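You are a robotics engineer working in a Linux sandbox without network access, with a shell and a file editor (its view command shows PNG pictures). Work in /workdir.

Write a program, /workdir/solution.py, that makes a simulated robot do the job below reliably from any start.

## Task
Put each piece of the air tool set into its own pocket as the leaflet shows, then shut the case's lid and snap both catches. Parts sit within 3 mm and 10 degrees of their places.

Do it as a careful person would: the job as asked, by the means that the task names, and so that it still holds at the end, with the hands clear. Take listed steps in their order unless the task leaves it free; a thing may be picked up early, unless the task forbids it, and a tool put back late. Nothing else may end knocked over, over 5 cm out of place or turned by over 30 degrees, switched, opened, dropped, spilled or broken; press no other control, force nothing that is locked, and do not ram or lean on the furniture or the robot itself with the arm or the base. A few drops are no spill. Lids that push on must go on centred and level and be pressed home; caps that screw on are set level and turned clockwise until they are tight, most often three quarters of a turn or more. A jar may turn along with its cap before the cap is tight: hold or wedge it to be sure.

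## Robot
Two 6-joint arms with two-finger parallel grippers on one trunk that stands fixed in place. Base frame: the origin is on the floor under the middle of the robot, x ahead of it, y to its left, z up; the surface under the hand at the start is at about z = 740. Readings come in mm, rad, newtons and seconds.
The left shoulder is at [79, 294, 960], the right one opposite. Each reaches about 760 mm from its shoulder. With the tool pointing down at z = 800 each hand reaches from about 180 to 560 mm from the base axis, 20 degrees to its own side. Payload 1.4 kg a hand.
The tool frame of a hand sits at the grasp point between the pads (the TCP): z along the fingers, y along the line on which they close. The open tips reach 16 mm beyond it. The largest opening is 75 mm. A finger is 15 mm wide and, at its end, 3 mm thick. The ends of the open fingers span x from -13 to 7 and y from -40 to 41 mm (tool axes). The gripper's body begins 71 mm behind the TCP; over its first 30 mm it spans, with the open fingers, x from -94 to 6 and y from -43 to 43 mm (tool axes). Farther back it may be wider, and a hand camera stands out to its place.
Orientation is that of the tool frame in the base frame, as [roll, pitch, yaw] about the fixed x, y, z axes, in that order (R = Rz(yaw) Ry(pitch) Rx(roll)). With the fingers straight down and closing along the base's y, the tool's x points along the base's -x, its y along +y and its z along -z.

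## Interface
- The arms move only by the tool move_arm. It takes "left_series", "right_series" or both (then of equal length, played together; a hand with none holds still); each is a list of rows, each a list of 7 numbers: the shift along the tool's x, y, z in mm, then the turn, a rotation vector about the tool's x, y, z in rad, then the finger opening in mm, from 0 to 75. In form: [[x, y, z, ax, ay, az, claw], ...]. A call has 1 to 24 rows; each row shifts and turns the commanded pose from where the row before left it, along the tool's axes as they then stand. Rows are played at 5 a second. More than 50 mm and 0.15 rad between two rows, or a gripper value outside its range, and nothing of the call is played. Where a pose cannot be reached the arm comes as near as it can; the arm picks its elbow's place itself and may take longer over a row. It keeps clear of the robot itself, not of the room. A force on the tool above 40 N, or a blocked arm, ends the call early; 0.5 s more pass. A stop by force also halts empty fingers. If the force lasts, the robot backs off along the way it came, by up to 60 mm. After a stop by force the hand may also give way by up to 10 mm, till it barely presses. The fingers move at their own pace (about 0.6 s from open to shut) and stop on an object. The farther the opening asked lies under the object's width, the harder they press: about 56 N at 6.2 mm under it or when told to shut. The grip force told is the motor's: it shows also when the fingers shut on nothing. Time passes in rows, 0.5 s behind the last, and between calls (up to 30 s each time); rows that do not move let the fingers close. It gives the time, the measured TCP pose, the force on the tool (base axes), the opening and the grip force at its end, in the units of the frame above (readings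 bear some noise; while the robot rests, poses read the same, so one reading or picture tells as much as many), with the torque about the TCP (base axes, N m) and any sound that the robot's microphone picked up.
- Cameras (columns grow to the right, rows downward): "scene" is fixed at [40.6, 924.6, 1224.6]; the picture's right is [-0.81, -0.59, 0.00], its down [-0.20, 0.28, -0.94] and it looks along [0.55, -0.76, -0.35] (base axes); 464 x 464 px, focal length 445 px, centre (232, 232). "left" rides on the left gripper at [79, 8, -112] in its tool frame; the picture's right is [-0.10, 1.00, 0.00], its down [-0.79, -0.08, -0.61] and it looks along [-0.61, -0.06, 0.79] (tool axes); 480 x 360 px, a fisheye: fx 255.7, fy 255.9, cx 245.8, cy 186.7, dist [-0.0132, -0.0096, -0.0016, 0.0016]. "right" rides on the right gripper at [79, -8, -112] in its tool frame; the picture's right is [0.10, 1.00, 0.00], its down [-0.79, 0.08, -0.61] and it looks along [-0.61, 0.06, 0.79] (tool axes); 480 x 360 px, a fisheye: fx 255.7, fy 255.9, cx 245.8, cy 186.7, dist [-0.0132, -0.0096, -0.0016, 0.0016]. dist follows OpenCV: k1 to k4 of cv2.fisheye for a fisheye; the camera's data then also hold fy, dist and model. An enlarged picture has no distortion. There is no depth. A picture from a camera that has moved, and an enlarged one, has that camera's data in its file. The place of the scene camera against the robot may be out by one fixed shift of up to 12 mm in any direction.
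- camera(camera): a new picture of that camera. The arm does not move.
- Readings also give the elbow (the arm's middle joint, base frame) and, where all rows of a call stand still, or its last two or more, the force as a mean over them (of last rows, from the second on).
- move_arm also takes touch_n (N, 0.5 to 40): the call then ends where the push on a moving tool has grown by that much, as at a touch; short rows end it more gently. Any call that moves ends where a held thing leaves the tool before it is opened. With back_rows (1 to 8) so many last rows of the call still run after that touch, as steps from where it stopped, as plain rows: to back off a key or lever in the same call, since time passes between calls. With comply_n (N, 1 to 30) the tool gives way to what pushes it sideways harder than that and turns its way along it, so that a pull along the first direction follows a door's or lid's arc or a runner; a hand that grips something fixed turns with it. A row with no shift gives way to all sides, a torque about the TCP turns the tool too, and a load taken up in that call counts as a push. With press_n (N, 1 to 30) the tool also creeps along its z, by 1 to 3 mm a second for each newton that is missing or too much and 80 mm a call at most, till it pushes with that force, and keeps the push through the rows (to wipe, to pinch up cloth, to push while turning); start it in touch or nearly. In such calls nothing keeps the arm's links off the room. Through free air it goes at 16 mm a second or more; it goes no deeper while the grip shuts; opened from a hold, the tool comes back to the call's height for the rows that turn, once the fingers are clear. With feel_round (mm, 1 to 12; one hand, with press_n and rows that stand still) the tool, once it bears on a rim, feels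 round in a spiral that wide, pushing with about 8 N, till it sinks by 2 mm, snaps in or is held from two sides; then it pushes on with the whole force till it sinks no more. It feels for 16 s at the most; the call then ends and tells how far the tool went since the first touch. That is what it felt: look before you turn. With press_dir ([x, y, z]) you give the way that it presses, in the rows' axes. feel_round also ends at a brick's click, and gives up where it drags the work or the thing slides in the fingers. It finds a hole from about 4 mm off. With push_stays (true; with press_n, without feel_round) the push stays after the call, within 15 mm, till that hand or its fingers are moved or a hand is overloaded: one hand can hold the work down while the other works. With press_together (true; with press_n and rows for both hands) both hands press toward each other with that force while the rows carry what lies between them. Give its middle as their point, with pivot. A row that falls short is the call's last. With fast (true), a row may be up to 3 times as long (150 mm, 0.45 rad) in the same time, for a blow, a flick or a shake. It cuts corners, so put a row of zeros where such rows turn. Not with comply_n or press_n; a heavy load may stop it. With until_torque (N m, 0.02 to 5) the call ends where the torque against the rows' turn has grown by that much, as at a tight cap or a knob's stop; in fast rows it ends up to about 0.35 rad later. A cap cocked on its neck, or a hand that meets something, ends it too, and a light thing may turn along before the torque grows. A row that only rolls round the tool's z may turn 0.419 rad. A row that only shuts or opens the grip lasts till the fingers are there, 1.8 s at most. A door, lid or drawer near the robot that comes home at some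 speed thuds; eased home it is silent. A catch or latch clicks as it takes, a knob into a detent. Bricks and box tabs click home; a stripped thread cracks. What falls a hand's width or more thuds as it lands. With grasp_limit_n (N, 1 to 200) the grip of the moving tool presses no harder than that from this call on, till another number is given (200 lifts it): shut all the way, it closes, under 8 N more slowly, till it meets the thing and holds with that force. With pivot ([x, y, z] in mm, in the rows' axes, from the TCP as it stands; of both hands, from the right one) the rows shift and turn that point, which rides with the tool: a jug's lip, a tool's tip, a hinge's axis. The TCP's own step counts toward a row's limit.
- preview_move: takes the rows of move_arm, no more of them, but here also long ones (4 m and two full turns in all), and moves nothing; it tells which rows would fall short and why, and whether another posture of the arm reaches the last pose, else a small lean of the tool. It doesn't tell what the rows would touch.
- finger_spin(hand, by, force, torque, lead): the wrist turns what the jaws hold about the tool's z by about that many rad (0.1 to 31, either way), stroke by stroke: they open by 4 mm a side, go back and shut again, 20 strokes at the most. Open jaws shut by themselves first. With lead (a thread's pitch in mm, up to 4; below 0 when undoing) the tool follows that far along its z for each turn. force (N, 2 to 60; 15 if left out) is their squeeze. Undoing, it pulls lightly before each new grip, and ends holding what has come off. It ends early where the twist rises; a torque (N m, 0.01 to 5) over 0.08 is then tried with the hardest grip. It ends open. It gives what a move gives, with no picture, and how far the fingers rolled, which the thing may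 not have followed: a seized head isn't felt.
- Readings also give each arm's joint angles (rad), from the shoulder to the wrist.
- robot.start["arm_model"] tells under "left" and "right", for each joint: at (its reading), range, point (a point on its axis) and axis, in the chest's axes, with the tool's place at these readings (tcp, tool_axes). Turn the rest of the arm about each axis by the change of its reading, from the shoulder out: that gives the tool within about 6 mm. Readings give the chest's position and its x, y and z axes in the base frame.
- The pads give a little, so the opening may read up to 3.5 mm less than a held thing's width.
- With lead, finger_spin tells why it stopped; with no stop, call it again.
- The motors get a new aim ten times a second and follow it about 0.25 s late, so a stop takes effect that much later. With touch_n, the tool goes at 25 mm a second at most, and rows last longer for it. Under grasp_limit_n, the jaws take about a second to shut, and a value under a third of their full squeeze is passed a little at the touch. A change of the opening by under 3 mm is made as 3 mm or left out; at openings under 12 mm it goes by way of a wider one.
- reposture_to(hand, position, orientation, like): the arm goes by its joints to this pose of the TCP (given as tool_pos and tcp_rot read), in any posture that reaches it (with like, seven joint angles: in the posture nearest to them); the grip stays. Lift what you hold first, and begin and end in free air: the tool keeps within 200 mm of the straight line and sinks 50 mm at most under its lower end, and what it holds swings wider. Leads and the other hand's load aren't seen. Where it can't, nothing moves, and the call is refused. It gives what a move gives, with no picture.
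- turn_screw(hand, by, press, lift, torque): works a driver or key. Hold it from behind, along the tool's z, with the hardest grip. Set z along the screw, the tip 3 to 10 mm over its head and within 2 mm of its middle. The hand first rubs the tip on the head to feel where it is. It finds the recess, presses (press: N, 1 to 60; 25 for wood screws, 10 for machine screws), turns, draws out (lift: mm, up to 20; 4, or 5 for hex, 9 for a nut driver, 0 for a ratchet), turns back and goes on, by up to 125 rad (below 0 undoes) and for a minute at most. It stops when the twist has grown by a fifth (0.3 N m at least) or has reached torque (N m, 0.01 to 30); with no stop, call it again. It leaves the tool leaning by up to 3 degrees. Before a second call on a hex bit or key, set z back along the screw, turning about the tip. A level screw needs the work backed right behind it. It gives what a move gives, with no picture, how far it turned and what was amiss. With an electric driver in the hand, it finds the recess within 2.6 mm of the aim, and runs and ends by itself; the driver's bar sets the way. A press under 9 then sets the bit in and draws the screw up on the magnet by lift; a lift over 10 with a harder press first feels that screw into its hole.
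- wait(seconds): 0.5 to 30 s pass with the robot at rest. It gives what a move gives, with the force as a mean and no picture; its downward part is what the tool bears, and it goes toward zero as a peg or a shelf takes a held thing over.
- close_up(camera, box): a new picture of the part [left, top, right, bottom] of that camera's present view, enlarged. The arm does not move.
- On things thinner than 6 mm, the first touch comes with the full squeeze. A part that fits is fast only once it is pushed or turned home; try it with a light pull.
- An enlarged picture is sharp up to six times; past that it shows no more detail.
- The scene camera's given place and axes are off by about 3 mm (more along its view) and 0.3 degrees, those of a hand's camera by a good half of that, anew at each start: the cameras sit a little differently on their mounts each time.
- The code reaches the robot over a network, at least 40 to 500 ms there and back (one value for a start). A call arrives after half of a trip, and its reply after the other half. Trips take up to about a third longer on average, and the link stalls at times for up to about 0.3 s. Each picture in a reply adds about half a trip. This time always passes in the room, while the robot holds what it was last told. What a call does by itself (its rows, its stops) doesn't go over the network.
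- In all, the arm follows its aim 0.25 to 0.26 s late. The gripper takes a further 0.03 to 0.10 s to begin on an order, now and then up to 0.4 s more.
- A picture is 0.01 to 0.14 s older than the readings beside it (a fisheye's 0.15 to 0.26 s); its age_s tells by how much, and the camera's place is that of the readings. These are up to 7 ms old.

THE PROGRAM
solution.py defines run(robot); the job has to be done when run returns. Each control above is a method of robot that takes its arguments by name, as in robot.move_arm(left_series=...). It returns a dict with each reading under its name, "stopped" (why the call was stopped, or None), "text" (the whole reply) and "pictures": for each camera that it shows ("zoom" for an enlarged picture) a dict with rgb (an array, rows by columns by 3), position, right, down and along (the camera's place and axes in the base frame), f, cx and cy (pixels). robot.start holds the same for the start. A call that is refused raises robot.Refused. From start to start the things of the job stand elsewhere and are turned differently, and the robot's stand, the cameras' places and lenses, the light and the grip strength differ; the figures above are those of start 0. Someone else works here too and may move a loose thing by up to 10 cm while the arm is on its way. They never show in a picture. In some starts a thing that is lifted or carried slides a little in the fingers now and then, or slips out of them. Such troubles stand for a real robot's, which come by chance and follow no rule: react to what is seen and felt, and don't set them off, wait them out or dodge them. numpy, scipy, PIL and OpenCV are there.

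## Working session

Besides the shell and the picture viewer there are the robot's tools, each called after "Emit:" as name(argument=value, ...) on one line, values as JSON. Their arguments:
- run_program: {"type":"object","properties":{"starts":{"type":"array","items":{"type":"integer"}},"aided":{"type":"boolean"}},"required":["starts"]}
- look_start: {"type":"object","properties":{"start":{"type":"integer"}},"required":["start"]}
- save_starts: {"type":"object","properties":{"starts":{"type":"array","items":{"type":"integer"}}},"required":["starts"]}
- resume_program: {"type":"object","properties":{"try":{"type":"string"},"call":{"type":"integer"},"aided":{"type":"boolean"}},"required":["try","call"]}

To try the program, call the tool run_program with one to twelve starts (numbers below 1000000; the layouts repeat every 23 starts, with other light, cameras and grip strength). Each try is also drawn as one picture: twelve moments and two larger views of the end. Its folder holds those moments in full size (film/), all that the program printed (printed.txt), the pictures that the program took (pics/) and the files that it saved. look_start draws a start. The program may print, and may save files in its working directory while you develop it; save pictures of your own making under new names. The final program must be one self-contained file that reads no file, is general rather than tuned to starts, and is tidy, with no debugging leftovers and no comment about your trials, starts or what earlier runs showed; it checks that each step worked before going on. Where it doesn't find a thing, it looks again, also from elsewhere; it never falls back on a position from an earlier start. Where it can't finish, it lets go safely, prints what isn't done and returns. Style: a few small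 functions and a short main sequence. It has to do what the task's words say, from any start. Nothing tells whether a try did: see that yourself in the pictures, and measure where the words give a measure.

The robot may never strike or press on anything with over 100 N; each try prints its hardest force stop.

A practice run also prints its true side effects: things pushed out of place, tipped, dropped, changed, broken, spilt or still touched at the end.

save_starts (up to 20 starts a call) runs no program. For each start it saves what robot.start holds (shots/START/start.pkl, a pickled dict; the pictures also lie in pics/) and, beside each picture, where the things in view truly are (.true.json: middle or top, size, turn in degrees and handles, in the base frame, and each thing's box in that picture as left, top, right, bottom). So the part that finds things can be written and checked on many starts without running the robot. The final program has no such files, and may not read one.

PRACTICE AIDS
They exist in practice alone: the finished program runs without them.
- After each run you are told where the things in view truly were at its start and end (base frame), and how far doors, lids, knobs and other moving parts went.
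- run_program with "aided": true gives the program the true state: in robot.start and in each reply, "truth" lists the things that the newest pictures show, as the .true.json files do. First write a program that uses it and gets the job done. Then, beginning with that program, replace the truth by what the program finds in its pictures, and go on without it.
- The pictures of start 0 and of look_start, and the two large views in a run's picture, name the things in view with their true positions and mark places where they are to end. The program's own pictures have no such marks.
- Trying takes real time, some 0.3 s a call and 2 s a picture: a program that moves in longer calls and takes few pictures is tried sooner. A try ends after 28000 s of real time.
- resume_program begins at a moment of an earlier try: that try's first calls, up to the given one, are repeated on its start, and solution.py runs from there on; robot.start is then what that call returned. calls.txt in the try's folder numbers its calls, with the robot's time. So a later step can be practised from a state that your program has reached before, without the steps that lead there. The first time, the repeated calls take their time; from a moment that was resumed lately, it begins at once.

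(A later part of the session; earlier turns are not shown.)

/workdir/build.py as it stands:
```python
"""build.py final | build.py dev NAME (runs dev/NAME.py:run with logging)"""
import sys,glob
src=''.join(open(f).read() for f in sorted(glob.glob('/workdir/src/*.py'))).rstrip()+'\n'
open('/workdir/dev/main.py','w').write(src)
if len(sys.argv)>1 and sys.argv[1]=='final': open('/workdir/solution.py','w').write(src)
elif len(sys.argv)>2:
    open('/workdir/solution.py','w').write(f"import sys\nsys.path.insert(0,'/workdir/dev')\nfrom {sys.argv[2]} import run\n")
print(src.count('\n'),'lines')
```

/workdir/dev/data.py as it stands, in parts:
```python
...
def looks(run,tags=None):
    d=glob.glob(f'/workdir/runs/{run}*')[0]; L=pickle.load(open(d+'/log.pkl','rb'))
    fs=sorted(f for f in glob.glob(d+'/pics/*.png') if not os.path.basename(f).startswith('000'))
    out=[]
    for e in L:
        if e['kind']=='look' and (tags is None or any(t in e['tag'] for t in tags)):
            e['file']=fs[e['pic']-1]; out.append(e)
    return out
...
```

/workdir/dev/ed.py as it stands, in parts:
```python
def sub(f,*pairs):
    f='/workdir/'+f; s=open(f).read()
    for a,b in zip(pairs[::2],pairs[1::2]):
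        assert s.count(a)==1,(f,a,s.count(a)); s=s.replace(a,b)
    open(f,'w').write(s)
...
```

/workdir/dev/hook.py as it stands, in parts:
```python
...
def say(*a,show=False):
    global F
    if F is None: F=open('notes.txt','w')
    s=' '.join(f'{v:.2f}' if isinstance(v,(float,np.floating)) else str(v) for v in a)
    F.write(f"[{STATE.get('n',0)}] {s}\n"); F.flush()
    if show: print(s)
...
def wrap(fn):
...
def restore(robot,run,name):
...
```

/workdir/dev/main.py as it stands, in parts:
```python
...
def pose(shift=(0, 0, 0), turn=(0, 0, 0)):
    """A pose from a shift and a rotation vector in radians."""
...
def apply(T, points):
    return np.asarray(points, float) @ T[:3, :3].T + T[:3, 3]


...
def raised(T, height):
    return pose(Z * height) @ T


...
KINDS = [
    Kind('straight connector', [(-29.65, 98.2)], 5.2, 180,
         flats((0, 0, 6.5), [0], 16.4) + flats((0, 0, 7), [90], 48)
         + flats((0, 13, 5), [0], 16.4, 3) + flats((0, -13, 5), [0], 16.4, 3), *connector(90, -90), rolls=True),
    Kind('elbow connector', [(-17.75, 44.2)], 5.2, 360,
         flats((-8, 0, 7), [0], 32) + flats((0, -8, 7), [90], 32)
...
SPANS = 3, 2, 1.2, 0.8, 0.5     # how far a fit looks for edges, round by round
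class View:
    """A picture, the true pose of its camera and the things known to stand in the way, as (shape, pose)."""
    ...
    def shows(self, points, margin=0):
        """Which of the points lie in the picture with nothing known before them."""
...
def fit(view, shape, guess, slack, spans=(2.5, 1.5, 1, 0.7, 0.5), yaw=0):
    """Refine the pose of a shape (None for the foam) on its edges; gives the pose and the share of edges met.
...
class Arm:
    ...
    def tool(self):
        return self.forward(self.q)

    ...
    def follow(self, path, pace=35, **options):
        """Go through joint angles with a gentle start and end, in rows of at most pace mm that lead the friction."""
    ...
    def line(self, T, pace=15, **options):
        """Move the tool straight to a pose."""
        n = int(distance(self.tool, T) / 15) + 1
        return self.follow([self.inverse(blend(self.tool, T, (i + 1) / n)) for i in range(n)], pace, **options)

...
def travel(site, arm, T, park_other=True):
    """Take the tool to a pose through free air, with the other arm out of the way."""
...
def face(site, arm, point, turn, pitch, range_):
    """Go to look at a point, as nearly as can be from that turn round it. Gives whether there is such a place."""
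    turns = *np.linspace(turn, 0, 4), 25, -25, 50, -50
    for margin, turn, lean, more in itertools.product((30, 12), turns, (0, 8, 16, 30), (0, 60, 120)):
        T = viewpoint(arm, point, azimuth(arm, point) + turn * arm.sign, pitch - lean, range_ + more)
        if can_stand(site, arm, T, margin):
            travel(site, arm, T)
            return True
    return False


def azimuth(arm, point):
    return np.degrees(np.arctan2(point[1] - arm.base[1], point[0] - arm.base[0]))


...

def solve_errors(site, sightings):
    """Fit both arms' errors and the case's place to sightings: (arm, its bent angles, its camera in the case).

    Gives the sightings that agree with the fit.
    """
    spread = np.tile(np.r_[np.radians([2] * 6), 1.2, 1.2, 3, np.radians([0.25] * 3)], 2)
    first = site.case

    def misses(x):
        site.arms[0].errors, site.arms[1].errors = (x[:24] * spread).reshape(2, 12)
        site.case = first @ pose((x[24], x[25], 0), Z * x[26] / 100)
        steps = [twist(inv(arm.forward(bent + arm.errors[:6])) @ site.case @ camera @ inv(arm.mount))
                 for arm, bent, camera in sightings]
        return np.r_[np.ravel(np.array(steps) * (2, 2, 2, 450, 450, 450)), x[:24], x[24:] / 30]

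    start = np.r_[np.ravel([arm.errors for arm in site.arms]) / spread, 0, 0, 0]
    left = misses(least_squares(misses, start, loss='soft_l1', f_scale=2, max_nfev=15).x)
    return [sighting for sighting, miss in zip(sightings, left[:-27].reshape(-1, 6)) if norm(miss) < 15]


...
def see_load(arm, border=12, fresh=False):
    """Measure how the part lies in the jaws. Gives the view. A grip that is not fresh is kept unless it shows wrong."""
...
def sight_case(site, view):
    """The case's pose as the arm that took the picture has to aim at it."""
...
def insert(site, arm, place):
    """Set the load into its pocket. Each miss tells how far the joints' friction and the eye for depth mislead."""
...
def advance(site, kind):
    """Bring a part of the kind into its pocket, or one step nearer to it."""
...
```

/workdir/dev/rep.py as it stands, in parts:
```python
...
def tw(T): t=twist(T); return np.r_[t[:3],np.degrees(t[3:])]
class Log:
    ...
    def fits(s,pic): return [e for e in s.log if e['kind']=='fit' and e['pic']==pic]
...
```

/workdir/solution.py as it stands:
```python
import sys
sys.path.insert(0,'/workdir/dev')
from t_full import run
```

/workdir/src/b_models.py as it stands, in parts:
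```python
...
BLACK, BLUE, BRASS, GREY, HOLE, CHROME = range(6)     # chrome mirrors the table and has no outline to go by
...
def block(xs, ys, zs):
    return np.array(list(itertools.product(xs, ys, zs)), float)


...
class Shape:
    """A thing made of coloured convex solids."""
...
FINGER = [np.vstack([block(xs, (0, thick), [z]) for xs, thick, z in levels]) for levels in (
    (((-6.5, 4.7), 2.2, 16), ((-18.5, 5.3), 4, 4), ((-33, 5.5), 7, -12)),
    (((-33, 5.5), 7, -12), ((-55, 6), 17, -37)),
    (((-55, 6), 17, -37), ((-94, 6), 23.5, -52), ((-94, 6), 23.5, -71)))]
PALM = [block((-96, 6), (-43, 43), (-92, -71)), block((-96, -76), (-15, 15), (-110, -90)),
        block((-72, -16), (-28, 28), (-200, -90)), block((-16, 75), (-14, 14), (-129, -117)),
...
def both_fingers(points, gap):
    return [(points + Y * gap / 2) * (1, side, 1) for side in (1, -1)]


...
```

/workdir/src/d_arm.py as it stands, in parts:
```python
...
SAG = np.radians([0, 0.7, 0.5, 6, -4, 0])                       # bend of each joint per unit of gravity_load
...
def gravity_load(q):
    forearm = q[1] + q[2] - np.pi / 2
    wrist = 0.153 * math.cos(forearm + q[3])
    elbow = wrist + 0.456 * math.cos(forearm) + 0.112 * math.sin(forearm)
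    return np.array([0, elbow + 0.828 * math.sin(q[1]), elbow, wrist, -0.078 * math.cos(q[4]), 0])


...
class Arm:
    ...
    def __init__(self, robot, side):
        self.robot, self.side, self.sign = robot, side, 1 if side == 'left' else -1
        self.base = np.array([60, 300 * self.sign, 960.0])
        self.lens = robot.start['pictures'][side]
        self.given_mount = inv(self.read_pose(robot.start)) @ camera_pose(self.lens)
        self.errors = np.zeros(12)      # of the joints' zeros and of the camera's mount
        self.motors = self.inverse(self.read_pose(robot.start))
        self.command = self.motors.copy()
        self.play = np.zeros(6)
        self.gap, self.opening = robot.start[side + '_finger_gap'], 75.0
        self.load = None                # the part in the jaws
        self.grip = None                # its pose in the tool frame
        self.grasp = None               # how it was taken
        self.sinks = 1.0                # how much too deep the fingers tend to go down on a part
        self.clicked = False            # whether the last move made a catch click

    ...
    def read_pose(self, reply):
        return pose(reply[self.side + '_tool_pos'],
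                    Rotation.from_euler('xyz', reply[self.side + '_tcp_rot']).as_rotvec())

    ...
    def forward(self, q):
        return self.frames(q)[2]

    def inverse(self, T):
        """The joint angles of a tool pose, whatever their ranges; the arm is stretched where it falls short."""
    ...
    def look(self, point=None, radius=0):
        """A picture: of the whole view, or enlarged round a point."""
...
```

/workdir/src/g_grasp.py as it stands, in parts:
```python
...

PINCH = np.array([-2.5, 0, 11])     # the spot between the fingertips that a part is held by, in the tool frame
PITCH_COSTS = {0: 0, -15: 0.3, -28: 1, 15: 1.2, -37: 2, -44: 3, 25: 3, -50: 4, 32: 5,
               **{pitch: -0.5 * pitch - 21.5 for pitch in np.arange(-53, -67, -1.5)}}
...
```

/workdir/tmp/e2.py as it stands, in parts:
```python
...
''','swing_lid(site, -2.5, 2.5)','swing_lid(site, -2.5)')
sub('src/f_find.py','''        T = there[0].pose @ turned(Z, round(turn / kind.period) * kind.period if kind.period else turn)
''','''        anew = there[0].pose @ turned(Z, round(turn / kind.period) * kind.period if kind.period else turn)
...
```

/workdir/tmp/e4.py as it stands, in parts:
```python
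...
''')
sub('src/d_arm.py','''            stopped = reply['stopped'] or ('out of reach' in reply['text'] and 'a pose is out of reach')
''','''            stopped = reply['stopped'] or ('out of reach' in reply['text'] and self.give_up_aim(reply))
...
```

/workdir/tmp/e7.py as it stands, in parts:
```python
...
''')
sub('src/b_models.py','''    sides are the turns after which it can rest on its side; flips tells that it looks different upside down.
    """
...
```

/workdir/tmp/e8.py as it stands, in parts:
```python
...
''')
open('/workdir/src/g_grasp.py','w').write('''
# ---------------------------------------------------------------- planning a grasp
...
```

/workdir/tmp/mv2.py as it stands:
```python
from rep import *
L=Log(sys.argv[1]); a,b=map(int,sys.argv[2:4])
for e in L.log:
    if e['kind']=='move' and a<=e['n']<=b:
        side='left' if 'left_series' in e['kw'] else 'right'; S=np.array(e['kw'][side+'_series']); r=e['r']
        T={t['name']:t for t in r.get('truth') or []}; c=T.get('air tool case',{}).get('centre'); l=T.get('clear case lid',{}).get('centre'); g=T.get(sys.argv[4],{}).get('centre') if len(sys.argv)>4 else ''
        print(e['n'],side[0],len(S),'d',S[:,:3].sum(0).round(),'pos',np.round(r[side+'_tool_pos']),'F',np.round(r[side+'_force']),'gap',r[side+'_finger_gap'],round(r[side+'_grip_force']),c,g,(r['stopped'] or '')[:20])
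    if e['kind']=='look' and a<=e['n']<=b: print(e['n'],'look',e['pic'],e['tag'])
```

View /workdir/tmp/a.png

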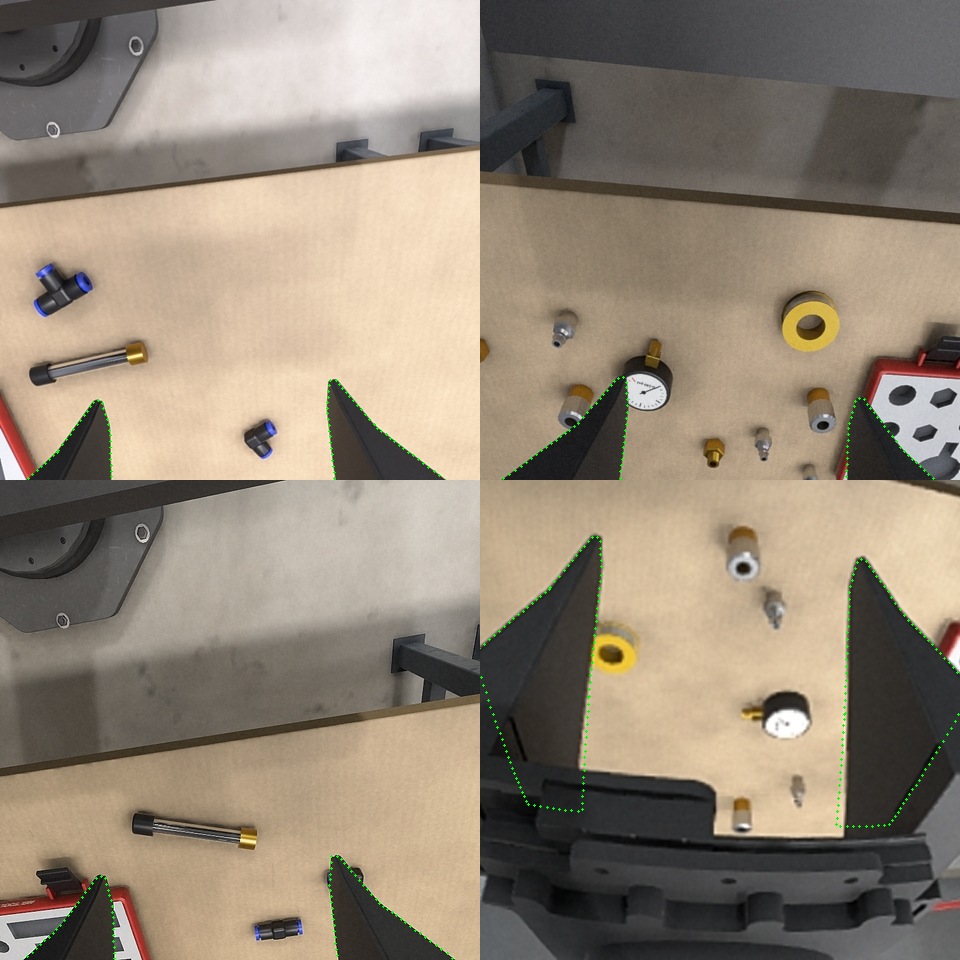

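```bash
cd /workdir; export OMP_NUM_THREADS=1 OPENBLAS_NUM_THREADS=1; cat > tmp/e1.py <<'E'
import sys; sys.path.insert(0,'dev')
from ed import *
sub('src/g_grasp.py',"PINCH = np.array([-2.5, 0, 11])     # the spot between the fingertips that a part is held by, in the tool frame\n","")
sub('src/b_models.py',"PALM = [block((-96, 6)","PINCH = np.array([-2.5, 0, 11])     # the spot between the fingertips that a part is held by\nPALM = [block((-96, 6)")
sub('src/d_arm.py',"        self.motors = self.inverse(self.read_pose(robot.start))\n","        self.pinch = None               # where the camera sees the fingertips, in its own frame\n        self.motors = self.inverse(self.read_pose(robot.start))\n")
sub('src/f_find.py','''def solve_errors(site, sightings):
''','''def sight_fingers(arm):
    """Note where the fingertips lie before the hand's camera, if they stand out well enough."""
    backs = Shape(*((BLACK, finger) for solid in FINGER for finger in both_fingers(solid, arm.gap + 1.5)))
    view = arm.look(apply(arm.tool, (20, 0, 45)), 65)
    seen, met = fit(View(view.picture, view.camera), backs, arm.tool, (3, 3, 3, 0.05, 0.05, 0.05), (5, *SPANS))
    if met > 0.85:
        arm.pinch = apply(inv(view.camera) @ seen, PINCH)


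def solve_errors(site, sightings):
''',"""        return np.r_[np.ravel(np.array(steps) * (2, 2, 2, 450, 450, 450)), x[:24], x[24:] / 30]
""","""        tips = [4 * (apply(arm.mount, arm.pinch) - PINCH) for arm in site.arms if arm.pinch is not None]
        return np.r_[np.ravel(np.array(steps) * (2, 2, 2, 450, 450, 450)), np.ravel(tips), x[:24], x[24:] / 30]
""","""    return [sighting for sighting, miss in zip(sightings, left[:-27].reshape(-1, 6)) if norm(miss) < 15]
""","""    return [sighting for i, sighting in enumerate(sightings) if norm(left[6 * i:6 * i + 6]) < 15]
""","""            travel(site, arm, T)
            view = arm.look(site.case[:3, 3], 165)
""","""            travel(site, arm, T)
            if arm.pinch is None:
                sight_fingers(arm)
            view = arm.look(site.case[:3, 3], 165)
""")
E
./py tmp/e1.py; python3 build.py; cat > tmp/q14.py <<'E'
from rep import *
np.set_printoptions(precision=1,suppress=True,linewidth=200)
tot=collections=None; S={0:[],1:[]}
for d in sorted(glob.glob('runs/051_*')):
    L=Log(os.path.basename(d)); site,_=pickle.load(open(sorted(glob.glob(d+'/ck_*.pkl'),key=lambda s:int(s.split('_')[-1][:-4]))[0],'rb'))
    A={a.side:a for a in site.arms}; pin={}
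    def bent(e): return e['motors']+e['play']+SAG*gravity_load(e['motors']+e['errors'][:6])
    def cam(e):
        f=[f for f in L.fits(e['pic']) if f['name']=='case'][-1]; return inv(f['T'])@e['camera'],f['met']
    sg=[(A[e['side']],bent(e),cam(e)[0]) for e in L.looks.values() if e['tag']=='calibrate' and cam(e)[1]>.7]
    for side,a in A.items():
        for e in L.looks.values():
            if e['side']==side and e['tag']=='look_at_table' and e['gap']>55 and not e['load']:
                v=L.view(e['pic']); v.screens=[]
                if v.shows(apply(e['tool'],np.array([(0,s*e['gap']/2,12) for s in(1,-1)])),25).all():
                    backs=Shape(*((BLACK,f) for s in FINGER for f in both_fingers(s,e['gap']+1.5)))
                    T,m=fit(v,backs,e['tool'],(3,3,3,.05,.05,.05),(5,*SPANS))
                    if m>.85: pin[side]=apply(inv(v.camera)@T,PINCH); break
    test=[e for e in L.looks.values() if e['tag']=='see_load' and e['n']<280 and any(f['name']=='case' and f['met']>.7 for f in L.fits(e['pic']))]
    out=[]
    for use in(0,1):
        for side,a in A.items(): a.pinch=pin.get(side) if use else None
        keep=solve_errors(site,solve_errors(site,sg))
        r=np.array([tw(inv(a.forward(b+a.errors[:6]))@site.case@c@inv(a.mount)) for a,b,c in sg])
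        t=np.array([apply(site.case@cam(e)[0]@inv(A[e['side']].mount),PINCH)-apply(A[e['side']].forward(bent(e)+A[e['side']].errors[:6]),PINCH) for e in test]); S[use]+=list(t)
        out+=['|',len(keep),'rms %.2f %.2f'%(np.sqrt((r[:,:3]**2).mean()),np.sqrt((r[:,3:]**2).mean())),'test',t.mean(0),*[apply(a.mount,pin[s])-PINCH for s,a in A.items() if not use],*[a.errors[6:9] for a in A.values() if use]]
    print(d[-2:],*out)
for u in S: print(np.mean(S[u],0),np.std(S[u],0))
E
./py tmp/q14.py
```

```text
2017 lines
46 | 20 rms 0.54 0.12 test [1.1 0.2 1. ] [ 0.3 -0.1  2.4] [0.2 0.1 0.1] | 20 rms 0.54 0.12 test [1.1 0.2 1. ] [ 0.5 -3.1  0.6] [ 0.3 -0.4  0.2]
47 | 18 rms 3.84 0.44 test [0.4 0.6 1.1] [0.6 0.  2. ] [ 1.1 -0.2  2.9] | 18 rms 3.84 0.44 test [0.4 0.6 1.1] [ 0.5 -1.4 -0.5] [ 0.4 -2.3  0.5]
50 | 20 rms 0.48 0.10 test [-0.6  0.   1.1] [-0.2  0.   1. ] [-0.3  0.4 -1. ] | 20 rms 0.48 0.10 test [-0.6  0.   1.1] [-1.4 -0.1  4.1] [ 2.  -1.3  0.3]
52 | 20 rms 0.48 0.14 test [ 1.  -0.4  0.5] [ 0.3 -0.2  0.7] [ 0.2 -0.1 -0.6] | 20 rms 0.48 0.14 test [ 1.  -0.4  0.5] [-1.7 -3.1  1.5] [ 1.  -0.3  0. ]
53 | 20 rms 0.42 0.11 test [-0.5  0.1  0.6] [-0.  -0.3  0.9] [-0.1  0.5  0.1] | 20 rms 0.42 0.11 test [-0.5  0.1  0.6] [ 0.6 -1.5 -4.2] [ 0.1 -0.2  3.4]
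54 | 20 rms 0.49 0.11 test [0.1 0.2 1.3] [ 0.  -0.   0.4] [-0.7 -0.3  0.3] | 20 rms 0.49 0.11 test [0.1 0.2 1.3] [-0.7 -1.   3.6] [-2.2 -0.2 -2.6]
59 | 20 rms 0.40 0.08 test [-0.  -0.3  0.8] [-0.2 -0.3  0.3] [-0.   0.3 -0.3] | 20 rms 0.40 0.08 test [-0.  -0.3  0.8] [ 0.7 -1.2  3.8] [ 2.1 -0.   0.7]
61 | 20 rms 0.50 0.11 test [-0.4 -0.7  1.2] [ 0.2 -0.5  0.2] [-0.7  0.4 -0.5] | 20 rms 0.50 0.11 test [-0.4 -0.7  1.2] [-1.2  1.5 -0.5] [ 0.7  1.7 -0.5]
64 | 20 rms 0.77 0.10 test [ 0.5 -0.1  1.2] [ 0.7 -0.6  2.9] [0.6 0.  2.9] | 20 rms 0.77 0.10 test [ 0.5 -0.1  1.2] [-0.9  0.6  2.8] [ 1.  -3.8  3.3]
65 | 20 rms 0.38 0.10 test [-0.1  0.2  1.1] [ 0.  -0.2  0.4] [-0.8  0.1 -1.1] | 20 rms 0.38 0.10 test [-0.1  0.2  1.1] [-0.  -0.1  1.1] [ 0.7  0.7 -1.5]
66 | 20 rms 0.61 0.14 test [ 0.1 -0.7  1.1] [ 0.3 -0.8  2.7] [-0.2  0.5 -0.9] | 20 rms 0.61 0.14 test [ 0.1 -0.7  1.1] [-1.1 -1.9 -1.7] [-0.7 -0.1  0.6]
67 | 19 rms 0.65 0.13 test [ 0.8 -0.   1.2] [-0.6 -0.8  1.2] [-0.3  0.4 -0.5] | 19 rms 0.65 0.13 test [ 0.8 -0.   1.2] [-0.3 -0.1  0.1] [ 0.6 -0.4 -0.7]
[ 0.2 -0.1  1. ] [0.9 0.9 0.7]
[ 0.2 -0.1  1. ] [0.9 0.9 0.7]Traceback (most recent call last):
  File "/workdir/tmp/e1.py", line 6, in <module>
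    sub('src/f_find.py','''def solve_errors(site, sightings):
    ~~~^^^^^^^^^^^^^^^^^^^^^^^^^^^^^^^^^^^^^^^^^^^^^^^^^^^^^^
    ''','''def sight_fingers(arm):
    ^^^^^^^^^^^^^^^^^^^^^^^^^^^^^^
    ...<19 lines>...
                view = arm.look(site.case[:3, 3], 165)
                ^^^^^^^^^^^^^^^^^^^^^^^^^^^^^^^^^^^^^^
    """)
    ^^^^
  File "/workdir/dev/ed.py", line 4, in sub
    assert s.count(a)==1,(f,a,s.count(a)); s=s.replace(a,b)
           ^^^^^^^^^^^^^
AssertionError: ('/workdir/src/f_find.py', 'def solve_errors(site, sightings):\n', 0)
```

```bash
cd /workdir; export OMP_NUM_THREADS=1 OPENBLAS_NUM_THREADS=1; grep -l "def solve_errors" src/*; sed -i '3,5d; s/src\/f_find.py/src\/e_plan.py/' tmp/e1.py; ./py tmp/e1.py;  python3 build.py; ./py tmp/q14.py
```

```text
src/e_plan.py
2029 lines
46 | 20 rms 0.54 0.12 test [1.1 0.2 1. ] [ 0.3 -0.1  2.4] [0.2 0.1 0.1] | 20 rms 0.61 0.12 test [1.3 0.3 1.1] [ 0.7 -1.6 -0.7] [ 0.2 -0.2  0.2]
47 | 18 rms 3.84 0.44 test [0.4 0.6 1.1] [0.6 0.  2. ] [ 1.1 -0.2  2.9] | 18 rms 4.03 0.45 test [0.6 0.5 1.1] [ 0.6 -0.1 -1.5] [ 0.3  0.3 -0.9]
50 | 20 rms 0.48 0.10 test [-0.6  0.   1.1] [-0.2  0.   1. ] [-0.3  0.4 -1. ] | 20 rms 0.50 0.10 test [-0.7  0.   1. ] [-1.5  0.4  3.4] [ 1.7 -2.   0.8]
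52 | 20 rms 0.48 0.14 test [ 1.  -0.4  0.5] [ 0.3 -0.2  0.7] [ 0.2 -0.1 -0.6] | 20 rms 0.50 0.14 test [ 1.3 -0.5  0.4] [-1.4 -2.6  1.1] [ 1.1 -0.5  0.5]
53 | 20 rms 0.42 0.11 test [-0.5  0.1  0.6] [-0.  -0.3  0.9] [-0.1  0.5  0.1] | 20 rms 0.45 0.11 test [-0.5  0.1  0.6] [ 0.9 -1.1 -4.7] [-0.3 -0.2  3.3]
54 | 20 rms 0.49 0.11 test [0.1 0.2 1.3] [ 0.  -0.   0.4] [-0.7 -0.3  0.3] | 20 rms 0.51 0.11 test [0.1 0.3 1.3] [-0.7 -0.8  3.4] [-1.8 -0.4 -3. ]
59 | 20 rms 0.40 0.08 test [-0.  -0.3  0.8] [-0.2 -0.3  0.3] [-0.   0.3 -0.3] | 20 rms 0.41 0.08 test [ 0.  -0.4  0.8] [ 1.  -1.1  3.5] [ 1.9 -0.3  0.9]
61 | 20 rms 0.50 0.11 test [-0.4 -0.7  1.2] [ 0.2 -0.5  0.2] [-0.7  0.4 -0.5] | 20 rms 0.52 0.11 test [-0.4 -0.6  1.2] [-0.7  1.7 -0.6] [ 0.4  1.  -0.5]
64 | 20 rms 0.77 0.10 test [ 0.5 -0.1  1.2] [ 0.7 -0.6  2.9] [0.6 0.  2.9] | 20 rms 0.92 0.10 test [0.5 0.2 1.2] [-0.3  2.7  1.3] [ 0.9 -1.8  1.7]
65 | 20 rms 0.38 0.10 test [-0.1  0.2  1.1] [ 0.  -0.2  0.4] [-0.8  0.1 -1.1] | 20 rms 0.40 0.10 test [-0.1  0.1  1.1] [0.2 0.2 0.8] [ 0.7 -0.3 -1.1]
66 | 20 rms 0.61 0.14 test [ 0.1 -0.7  1.1] [ 0.3 -0.8  2.7] [-0.2  0.5 -0.9] | 20 rms 0.69 0.15 test [ 0.1 -0.8  1.1] [-0.3 -0.5 -3.2] [-1.1 -0.6  1. ]
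67 | 19 rms 0.65 0.13 test [ 0.8 -0.   1.2] [-0.6 -0.8  1.2] [-0.3  0.4 -0.5] | 19 rms 0.67 0.13 test [ 0.7 -0.2  1.2] [ 0.3  0.1 -1. ] [ 0.2 -0.8 -0.4]
[ 0.2 -0.1  1. ] [0.9 0.9 0.7]
[ 0.3 -0.1  1. ] [1.  0.9 0.7]
```

```bash
cd /workdir; export OMP_NUM_THREADS=1 OPENBLAS_NUM_THREADS=1; for s in 52 53; do W=140 ./n 051_start$s 120 150; ./py tmp/mv2.py 051_start$s 122 132 "tire chuck"; done; W=140 ./n 051_start46 272 330 | grep -v "case met"
```

```text
[121] SEATED pic 57 tee connector met 0.86 [0.5 0.2 0.2] mid [18.1 41.2 3.1] TRUE [21. 41. 3.] yaw 0 tilt 0 case [402.0, 50.
[123] again pic 58 tire chuck (array([-1. , -1.1, 0. ]), 0)
[123] PICK tire chuck left [285.7 340.6 749.1] z0 0.10 yaw 60 pitch 15 tilt 0 w 12 t 269.50
[130] load pic 60 met 0.97 n 1 gap 11.50 grip [ 0.2 -0.2 0.1 -0.1 -1.2 0.1]
[130] INSERT yaw 92 pitch -16 q [0.28, 0.4, 2.34, 0.32, 1.3, 1.91] z -4.91
[131] reply: stopped in row 5 (left hand): the held thing left the tool; the commanded pose is now the measured one ['stopped in row 5 (left
[131] >> Setback: the tire chuck slipped out of the jaws.
[134] RELOCATE pic 61 left met 1.00 [399. 61.6] 2.17
[140] JUDGE pic 64 tire chuck [352.2 248.8 748. ] True [(1.56, 0), (1.55, 0), (1.55, 0)] loose [] TRUE [363.0, 275.0, 749.0] 36
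[142] again pic 65 tire chuck (array([ 1.6, -1. , 0. ]), 1)
[142] PICK tire chuck left [347.9 284.8 749.1] z0 0.10 yaw -114 pitch -1 tilt 1 w 12 t 321.60
[148] load pic 67 met 1.00 n 1 gap 11.30 grip [-0.3 -0.1 -0.4 0. 0.4 0.1]
[148] INSERT yaw -88 pitch 0 q [0.65, 0.54, 1.99, 0.61, 1.57, -0.89] z -4.47
[150] load pic 68 met 0.98 n 2 gap 11.30 grip [-0.3 -0.1 -0.4 0. 0.4 0.1]
[150] case met 0.92 miss [ 0.2 -0.2 18.1 0.1 0. -0.1] z 13.62 znom 13.71 mid [-61.4 72.5 22.6] TRUE [-59. 72. 24.] yaw 0 tilt 34 case [402.0
122 l 14 d [ 38. 298.  24.] pos [299. 340. 792.] F [ 0. -0.  2.] gap 40.1 0 [402.0, 50.0, 752.0] [305.0, 332.0, 749.0] 
123 look 58 look_at_table
124 l 4 d [-2. -2.  9.] pos [301. 338. 785.] F [0. 1. 1.] gap 25.2 0 [402.0, 50.0, 752.0] [305.0, 332.0, 749.0] 
125 look 59 look_at_table
126 l 15 d [-5.  0. 27.] pos [301. 336. 758.] F [0. 1. 2.] gap 25.2 0 [402.0, 50.0, 752.0] [305.0, 332.0, 749.0] 
127 l 13 d [-3.  4. -0.] pos [300. 341. 758.] F [-1.  0.  1.] gap 25.2 0 [402.0, 50.0, 752.0] [305.0, 332.0, 749.0] 
128 l 3 d [0. 0. 0.] pos [299. 341. 757.] F [-1. -2.  3.] gap 11.5 39 [402.0, 50.0, 752.0] [304.0, 333.0, 749.0] 
129 l 7 d [  2.  -9. -25.] pos [303. 338. 775.] F [-1.  1. -3.] gap 11.5 38 [402.0, 50.0, 752.0] [307.0, 332.0, 766.0] 
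130 look 60 see_load
131 l 12 d [174. -91.  21.] pos [364. 238. 843.] F [-1.  1. -3.] gap 0.0 30 [402.0, 50.0, 752.0] [363.0, 275.0, 749.0] stopped in row 5 (le
132 l 9 d [ 10.  -6. -54.] pos [364. 239. 892.] F [-1.  1. -2.] gap 0.0 30 [402.0, 50.0, 752.0] [363.0, 275.0, 749.0] 
[120] SEATED pic 57 tee connector met 0.92 [-0.4 -0.3 0.5] mid [18.1 41.2 3.1] TRUE [21. 41. 3.] yaw 1 tilt 0 case [402.0, 50.
[123] again pic 58 tire chuck (array([-2.3, -0.2, 0. ]), -1)
[123] PICK tire chuck left [303.7 341.3 749.1] z0 0.10 yaw 45 pitch 15 tilt 0 w 12 t 264.10
[130] reply: stopped in row 5 (left hand): the held thing left the tool; the commanded pose is now the measured one ['stopped in row 5 (left
[130] >> Setback: the tire chuck slipped out of the jaws.
[133] RELOCATE pic 60 left met 1.00 [403.5 52.5] 0.28
[139] JUDGE pic 63 tire chuck [306.1 343.6 748. ] True [(1.46, 1), (1.45, 2), (1.45, 2)] loose [] TRUE [309.0, 339.0, 749.0] 5
[141] again pic 64 tire chuck (array([-0.6, -0.3, 0. ]), 2)
[141] PICK tire chuck left [305.4 341. 749.1] z0 0.10 yaw 45 pitch 15 tilt 0 w 12 t 313.10
[147] load pic 66 met 0.96 n 1 gap 11.50 grip [-1. -0.3 -0.1 -0.1 -0.7 0.2]
[147] INSERT yaw 90 pitch -16 q [0.3, 0.43, 2.28, 0.35, 1.31, 1.9] z -5.06
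[149] load pic 67 met 0.92 n 2 gap 11.50 grip [-1. -0.3 -0.1 -0.1 -0.7 0.2]
[149] case met 0.93 miss [-0.3 3.5 18.5 0.5 0.7 0.2] z 13.48 znom 14.58 mid [-61.8 76.1 22.5] TRUE [-59. 75. 22.] yaw 0 tilt 10 case [402.0,
122 l 3 d [-1.  9.  2.] pos [309. 340. 800.] F [2. 0. 0.] gap 40.0 0 [402.0, 50.0, 752.0] [308.0, 339.0, 749.0] 
123 look 58 look_at_table
124 l 4 d [ 1.  4. 14.] pos [306. 339. 790.] F [1. 0. 2.] gap 25.9 0 [402.0, 50.0, 752.0] [308.0, 339.0, 749.0] 
125 look 59 look_at_table
126 l 16 d [-7. -0. 26.] pos [305. 339. 764.] F [-0.  0.  2.] gap 25.9 0 [402.0, 50.0, 752.0] [308.0, 339.0, 749.0] 
127 l 12 d [-2. -4. -0.] pos [310. 338. 763.] F [1. 0. 1.] gap 25.9 0 [402.0, 50.0, 752.0] [308.0, 339.0, 749.0] 
128 l 13 d [1. 4. 0.] pos [305. 339. 764.] F [-0. -1.  1.] gap 25.9 0 [402.0, 50.0, 752.0] [308.0, 339.0, 749.0] 
129 l 3 d [0. 0. 0.] pos [305. 339. 764.] F [-2. -1.  2.] gap 11.5 34 [402.0, 50.0, 752.0] [307.0, 339.0, 749.0] 
130 l 6 d [ -0.  -4. -26.] pos [308. 340. 782.] F [-1. -1. -2.] gap 0.0 16 [402.0, 50.0, 752.0] [309.0, 339.0, 749.0] stopped in row 5 (le
131 l 9 d [ 11.  -2. -53.] pos [308. 340. 832.] F [-1. -0. -3.] gap 0.0 16 [402.0, 50.0, 752.0] [309.0, 339.0, 749.0] 
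132 l 17 d [ -16. -294. -142.] pos [348.  76. 987.] F [ 0.  0. -2.] gap 0.0 16 [402.0, 50.0, 752.0] [309.0, 339.0, 749.0] 
[274] again pic 117 dial gauge (array([1.7, 3.1, 0. ]), -5)
[274] PICK dial gauge right [ 400.8 -398.2 752.1] z0 0.01 yaw -14 pitch -15 tilt 1 w 50 t 550.80
[280] load pic 119 met 0.92 n 1 gap 48.00 grip [ 0.3 0.2 -1.1 0.2 0.4 0.1]
[280] INSERT yaw 1 pitch -16 q [0.47, 0.91, 1.29, 0.68, 1.69, 0.43] z -9.07
[281] reply: stopped in row 6 (right hand): the held thing left the tool; the commanded pose is now the measured one ['stopped in row 6 (rig
[281] >> Setback: the dial gauge slipped out of the jaws.
[283] RELOCATE pic 120 right met 0.99 [449.2 -43.6] 1.49
[289] JUDGE pic 123 dial gauge [ 462.4 -297.9 748. ] False [(0.26, 105), (0.24, 137), (0.24, 80)] loose [] TRUE [531.0, -479.0, 760.0] 92
[291] SUSPECTS pic 124 dial gauge [ 462.4 -297.9 748. ] [] []
[293] SUSPECTS pic 125 dial gauge [ 480. -360. 750.] [] []
[295] SUSPECTS pic 126 dial gauge [ 480. -180. 750.] [(1.23, 92), (1.23, 91), (0.98, 76)] [array([ 350.7, -124.2, 782.9])]
[301] JUDGE pic 129 dial gauge [ 350.7 -124.2 782.9] False [(0.79, 130), (0.7, 57), (0.67, 101)] loose [] TRUE [531.0, -479.0, 760.0] 92
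[303] SUSPECTS pic 130 dial gauge [ 300. -360. 750.] [] []
[305] SUSPECTS pic 131 dial gauge [ 300. -180. 750.] [(0.55, 96), (0.31, 139), (0.12, 90)] []
[311] JUDGE pic 134 dial gauge [ 452. -148.6 772. ] False [(0.1, 129), (0.05, 154), (-0.0, 7)] loose [] TRUE [531.0, -479.0, 760.0] 92
[317] JUDGE pic 137 dial gauge [ 506.9 -147.1 772. ] False [(0.56, 9), (0.52, 56), (0.32, 74)] loose [] TRUE [531.0, -479.0, 760.0] 92
[323] JUDGE pic 140 dial gauge [ 397. -150. 772.] False [(0.84, 112), (0.67, 99), (0.66, 68)] loose [] TRUE [531.0, -479.0, 760.0] 92
[325] SUSPECTS pic 141 dial gauge [ 660. -360. 750.] [] []
[327] SUSPECTS pic 142 dial gauge [ 660. -180. 750.] [] []
[329] SUSPECTS pic 143 dial gauge [ 480. -540. 750.] [] [array([ 526.3, -471. , 760.3])]
```

```bash
cd /workdir; ls runs/051_start52/ck_* | tr '\n' ' '; cat > dev/t_osc.py <<'E'
"""descents with lateral offsets, in free air and onto the rim"""
from hook import *
from main import *
import main
np.set_printoptions(precision=1,suppress=True,linewidth=200)
def exp(site,arm,place):
    kind, place = arm.load.kind, inv(site.case) @ place
    depth=-place[2,3]
    travel(site, arm, raised(site.case @ place @ inv(arm.grip), depth + 15))
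    case=sight_case(site, see_load(arm, 50))
    az=np.radians(azimuth(arm,arm.tool[:3,3])); rad=np.array([np.cos(az),np.sin(az),0]); tan=np.cross(Z,rad)
    aim0=raised(case@place@inv(arm.grip),depth+12)     # a virtual rim 12 mm up
    def m(aim): d=apply(arm.tool,PINCH)-apply(aim,PINCH); return np.array([d@rad,d@tan,d[2]])
    offs=[(0,0),(0,0),(2,0),(-2,0),(2,0),(-2,0),(0,2),(0,-2),(0,2),(0,-2),(0,0),(0,0)]
    for mode in (0,1):
      for r,t in offs:
        aim=pose(r*rad+t*tan)@aim0
        h=m(aim)
        if mode==0:
            arm.follow([arm.inverse(raised(aim,up)) for up in (9,0)],2,still=1)
            say('A',(r,t),'hover',h,'end',m(aim),'dq',(np.degrees(arm.q-arm.inverse(aim))*10).round(),show=True)
        else:
            arm.follow([arm.inverse(raised(aim,up)) for up in (12,5)],2,still=1); mid=m(aim)
            step=arm.inverse(aim)-arm.q
            arm.run([arm.command+step*s for s in (1/3,2/3,1)],still=1)
            say('B',(r,t),'hover',h,'mid',mid,'end',m(aim),show=True)
        arm.line(raised(arm.tool,16),6,still=1)
    raise KeyboardInterrupt
main.insert=exp
def go(robot):
    site=restore(robot,'051_start52','161')
    for a in site.arms: a.pinch=None
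    advance(site,KINDS[4])
run=wrap(go)
E
python3 build.py dev t_osc
```

```text
runs/051_start52/ck_105.pkl runs/051_start52/ck_121.pkl runs/051_start52/ck_131.pkl runs/051_start52/ck_134.pkl runs/051_start52/ck_140.pkl runs/051_start52/ck_159.pkl runs/051_start52/ck_226.pkl runs/051_start52/ck_234.pkl runs/051_start52/ck_280.pkl runs/051_start52/ck_311.pkl runs/051_start52/ck_314.pkl runs/051_start52/ck_337.pkl runs/051_start52/ck_361.pkl runs/051_start52/ck_386.pkl runs/051_start52/ck_389.pkl runs/051_start52/ck_411.pkl runs/051_start52/ck_431.pkl runs/051_start52/ck_434.pkl runs/051_start52/ck_447.pkl runs/051_start52/ck_473.pkl runs/051_start52/ck_491.pkl runs/051_start52/ck_509.pkl runs/051_start52/ck_527.pkl runs/051_start52/ck_539.pkl runs/051_start52/ck_543.pkl runs/051_start52/ck_560.pkl runs/051_start52/ck_564.pkl runs/051_start52/ck_574.pkl runs/051_start52/ck_578.pkl runs/051_start52/ck_588.pkl runs/051_start52/ck_592.pkl runs/051_start52/ck_602.pkl runs/051_start52/ck_606.pkl runs/051_start52/ck_616.pkl runs/051_start52/ck_620.pkl runs/051_start52/ck_630.pkl runs/051_start52/ck_69.pkl runs/051_start52/ck_87.pkl 2029 lines
```

```bash
cd /workdir; sed -i "s/'161'/'159'/" dev/t_osc.py
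```

```text
(no output)
```

Emit:
resume_program(try="051_start52", call=159, aided=true)

```text
start 52: the program ran to its end; ended at 494 s after 70 calls; force stops 0; side effects: kit gun is still touched; picture: runs/052_start52/film.png
truly, at the start (base frame, mm): blow gun middle [536.0, 332.0, 751.0], turned -91.0 degrees; dial gauge middle [515.0, -217.0, 752.0], turned 17.0 degrees; thread tape roll middle [312.0, -278.0, 749.0], turned 111.0 degrees; tire chuck middle [305.0, 332.0, 749.0], turned -122.0 degrees; quick coupler middle [393.0, -267.0, 762.0], turned -136.0 degrees; hex reducer middle [612.0, -108.0, 755.0], turned -156.0 degrees; quick coupler middle [513.0, -296.0, 762.0], turned -78.0 degrees; hex reducer middle [574.0, -395.0, 755.0], turned -133.0 degrees; steel nipple middle [247.0, 104.0, 760.0], turned -113.0 degrees; steel nipple middle [451.0, -215.0, 760.0], turned 69.0 degrees; steel nipple middle [515.0, -120.0, 760.0], turned -40.0 degrees; tee connector middle [462.0, 446.0, 748.0], turned -54.0 degrees; elbow connector middle [490.0, 530.0, 748.0], turned -7.0 degrees; straight connector middle [433.0, 304.0, 748.0], turned 123.0 degrees; left case catch middle [296.0, 135.0, 757.0], turned to 60.0 degrees (shut 0.0, open 60.0); air tool case middle [402.0, 50.0, 752.0], turned -90.0 degrees
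truly, at the end (base frame, mm): blow gun middle [433.0, 114.0, 794.0], turned -91.0 degrees; dial gauge middle [515.0, -217.0, 752.0], turned 17.0 degrees; thread tape roll middle [312.0, -278.0, 749.0], turned 111.0 degrees; tire chuck middle [341.0, 124.0, 768.0], turned -90.0 degrees; quick coupler middle [393.0, -267.0, 762.0], turned -136.0 degrees; hex reducer middle [612.0, -108.0, 755.0], turned -156.0 degrees; quick coupler middle [513.0, -296.0, 762.0], turned -78.0 degrees; hex reducer middle [574.0, -395.0, 755.0], turned -133.0 degrees; steel nipple middle [247.0, 104.0, 760.0], turned -113.0 degrees; steel nipple middle [451.0, -215.0, 760.0], turned 69.0 degrees; steel nipple middle [515.0, -120.0, 760.0], turned -40.0 degrees; tee connector middle [423.0, 91.0, 767.0], turned -90.0 degrees; elbow connector middle [379.0, 87.0, 767.0], turned -90.0 degrees; straight connector middle [375.0, 148.0, 767.0], turned 87.0 degrees; air tool case middle [402.0, 50.0, 752.0], turned -90.0 degrees; left case catch middle [296.0, 135.0, 757.0], turned to 60.0 degrees (shut 0.0, open 60.0)
truly, parts that move: left case catch turns from 0 (shut) to 60 (open) degrees: 60 at the start, 60 to 60 on the way, 60 at the end; right case catch turns from 0 (shut) to 60 (open) degrees: 60 at the start, 60 to 60 on the way, 60 at the end; clear case lid turns from 0 (shut) to 108 (open) degrees: 108 at the start, 108 to 108 on the way, 108 at the end
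A (0, 0) hover [-1.  -1.7  1.5] end [-2.   1.6 -1.5] dq [-2.  1.  2.  0. -0. -1.]
A (0, 0) hover [-3.8  1.6 10.7] end [-3.  -0.2 -0.8] dq [ 0. -1.  3.  3.  0.  0.]
A (2, 0) hover [-6.7 -0.2 11.8] end [-2.7 -0.1 -2.6] dq [0. 3. 1. 2. 0. 0.]
A (-2, 0) hover [-0.7 -0.1  9.3] end [-3.5 -0.1 -2.2] dq [0. 3. 0. 5. 0. 0.]
A (2, 0) hover [-10.   -0.   10.2] end [-2.3 -0.3 -1.7] dq [ 0.  2.  1.  2. -0.  0.]
A (-2, 0) hover [-0.7 -0.4 10.2] end [-2.4 -0.4 -1.8] dq [ 0.  1.  2.  1. -1.  0.]
A (0, 2) hover [-7.3 -2.4  9.6] end [-3.2  1.4 -1.6] dq [-2.  0.  3.  2. -0. -0.]
A (0, -2) hover [-4.4  5.6 12. ] end [-3.   0.  -1.5] dq [-0. -0.  4.  1. -1. -2.]
A (0, 2) hover [-5.8 -4.4 10.7] end [-2.5  1.3 -2. ] dq [-2.  3.  0.  3.  1. -2.]
A (0, -2) hover [-4.8  5.6  9.6] end [-2.8  0.4 -2.5] dq [-0.  1.  4. -1. -0. -2.]
A (0, 0) hover [-4.7 -1.9 10. ] end [-2.2  0.9 -2.2] dq [-1.  3.  1.  2.  1.  0.]
A (0, 0) hover [-4.   1.7  9.5] end [-2.9 -0.3 -3.1] dq [ 0.  1.  6. -4. -1. -1.]
B (0, 0) hover [-5.6 -0.9  8.3] mid [-3.1 -0.8  0.8] end [-3.8  0.  -1.9]
B (0, 0) hover [-5.6  0.2  8.9] mid [-2.8  0.5  0.6] end [-1.2  0.6  0. ]
B (2, 0) hover [-4.8  0.7 11.6] mid [-2.  -0.4  2.3] end [ 0.5 -0.4  0.1]
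B (-2, 0) hover [ 2.6 -0.4 11.2] mid [-1.5 -0.1  2.1] end [-0.2 -0.1 -0.2]
B (2, 0) hover [-5.  -0.1 11.4] mid [-1.5  0.1  2.4] end [-1.2  0.1 -0.6]
B (-2, 0) hover [ 1.  -0.4 10.2] mid [-2.1  0.2  1.3] end [-0.9  0.3 -0.1]
B (0, 2) hover [-3.2 -1.5 11.5] mid [-2.2  2.   2.1] end [-1.7  2.  -1.3]
B (0, -2) hover [-2.7  5.9 10.6] mid [-2.5  0.6  2.6] end [-1.1  0.  -1.4]
B (0, 2) hover [-2.6 -3.9  8.7] mid [-2.1  2.2  2. ] end [-0.   2.1 -0.8]
B (0, -2) hover [-0.9  6.1 10. ] mid [-1.7  1.   1.2] end [-0.6  0.2 -1.5]
B (0, 0) hover [ 0.2 -1.9 10.6] mid [-2.2  2.2  1.9] end [-1.   2.2 -0.5]
B (0, 0) hover [-2.8  2.2  9.3] mid [-1.8  1.9  2. ] end [-0.5  0.  -0.2]
KeyboardInterrupt
real 56.35 cpu 6.40 calls 229 pics 4
```

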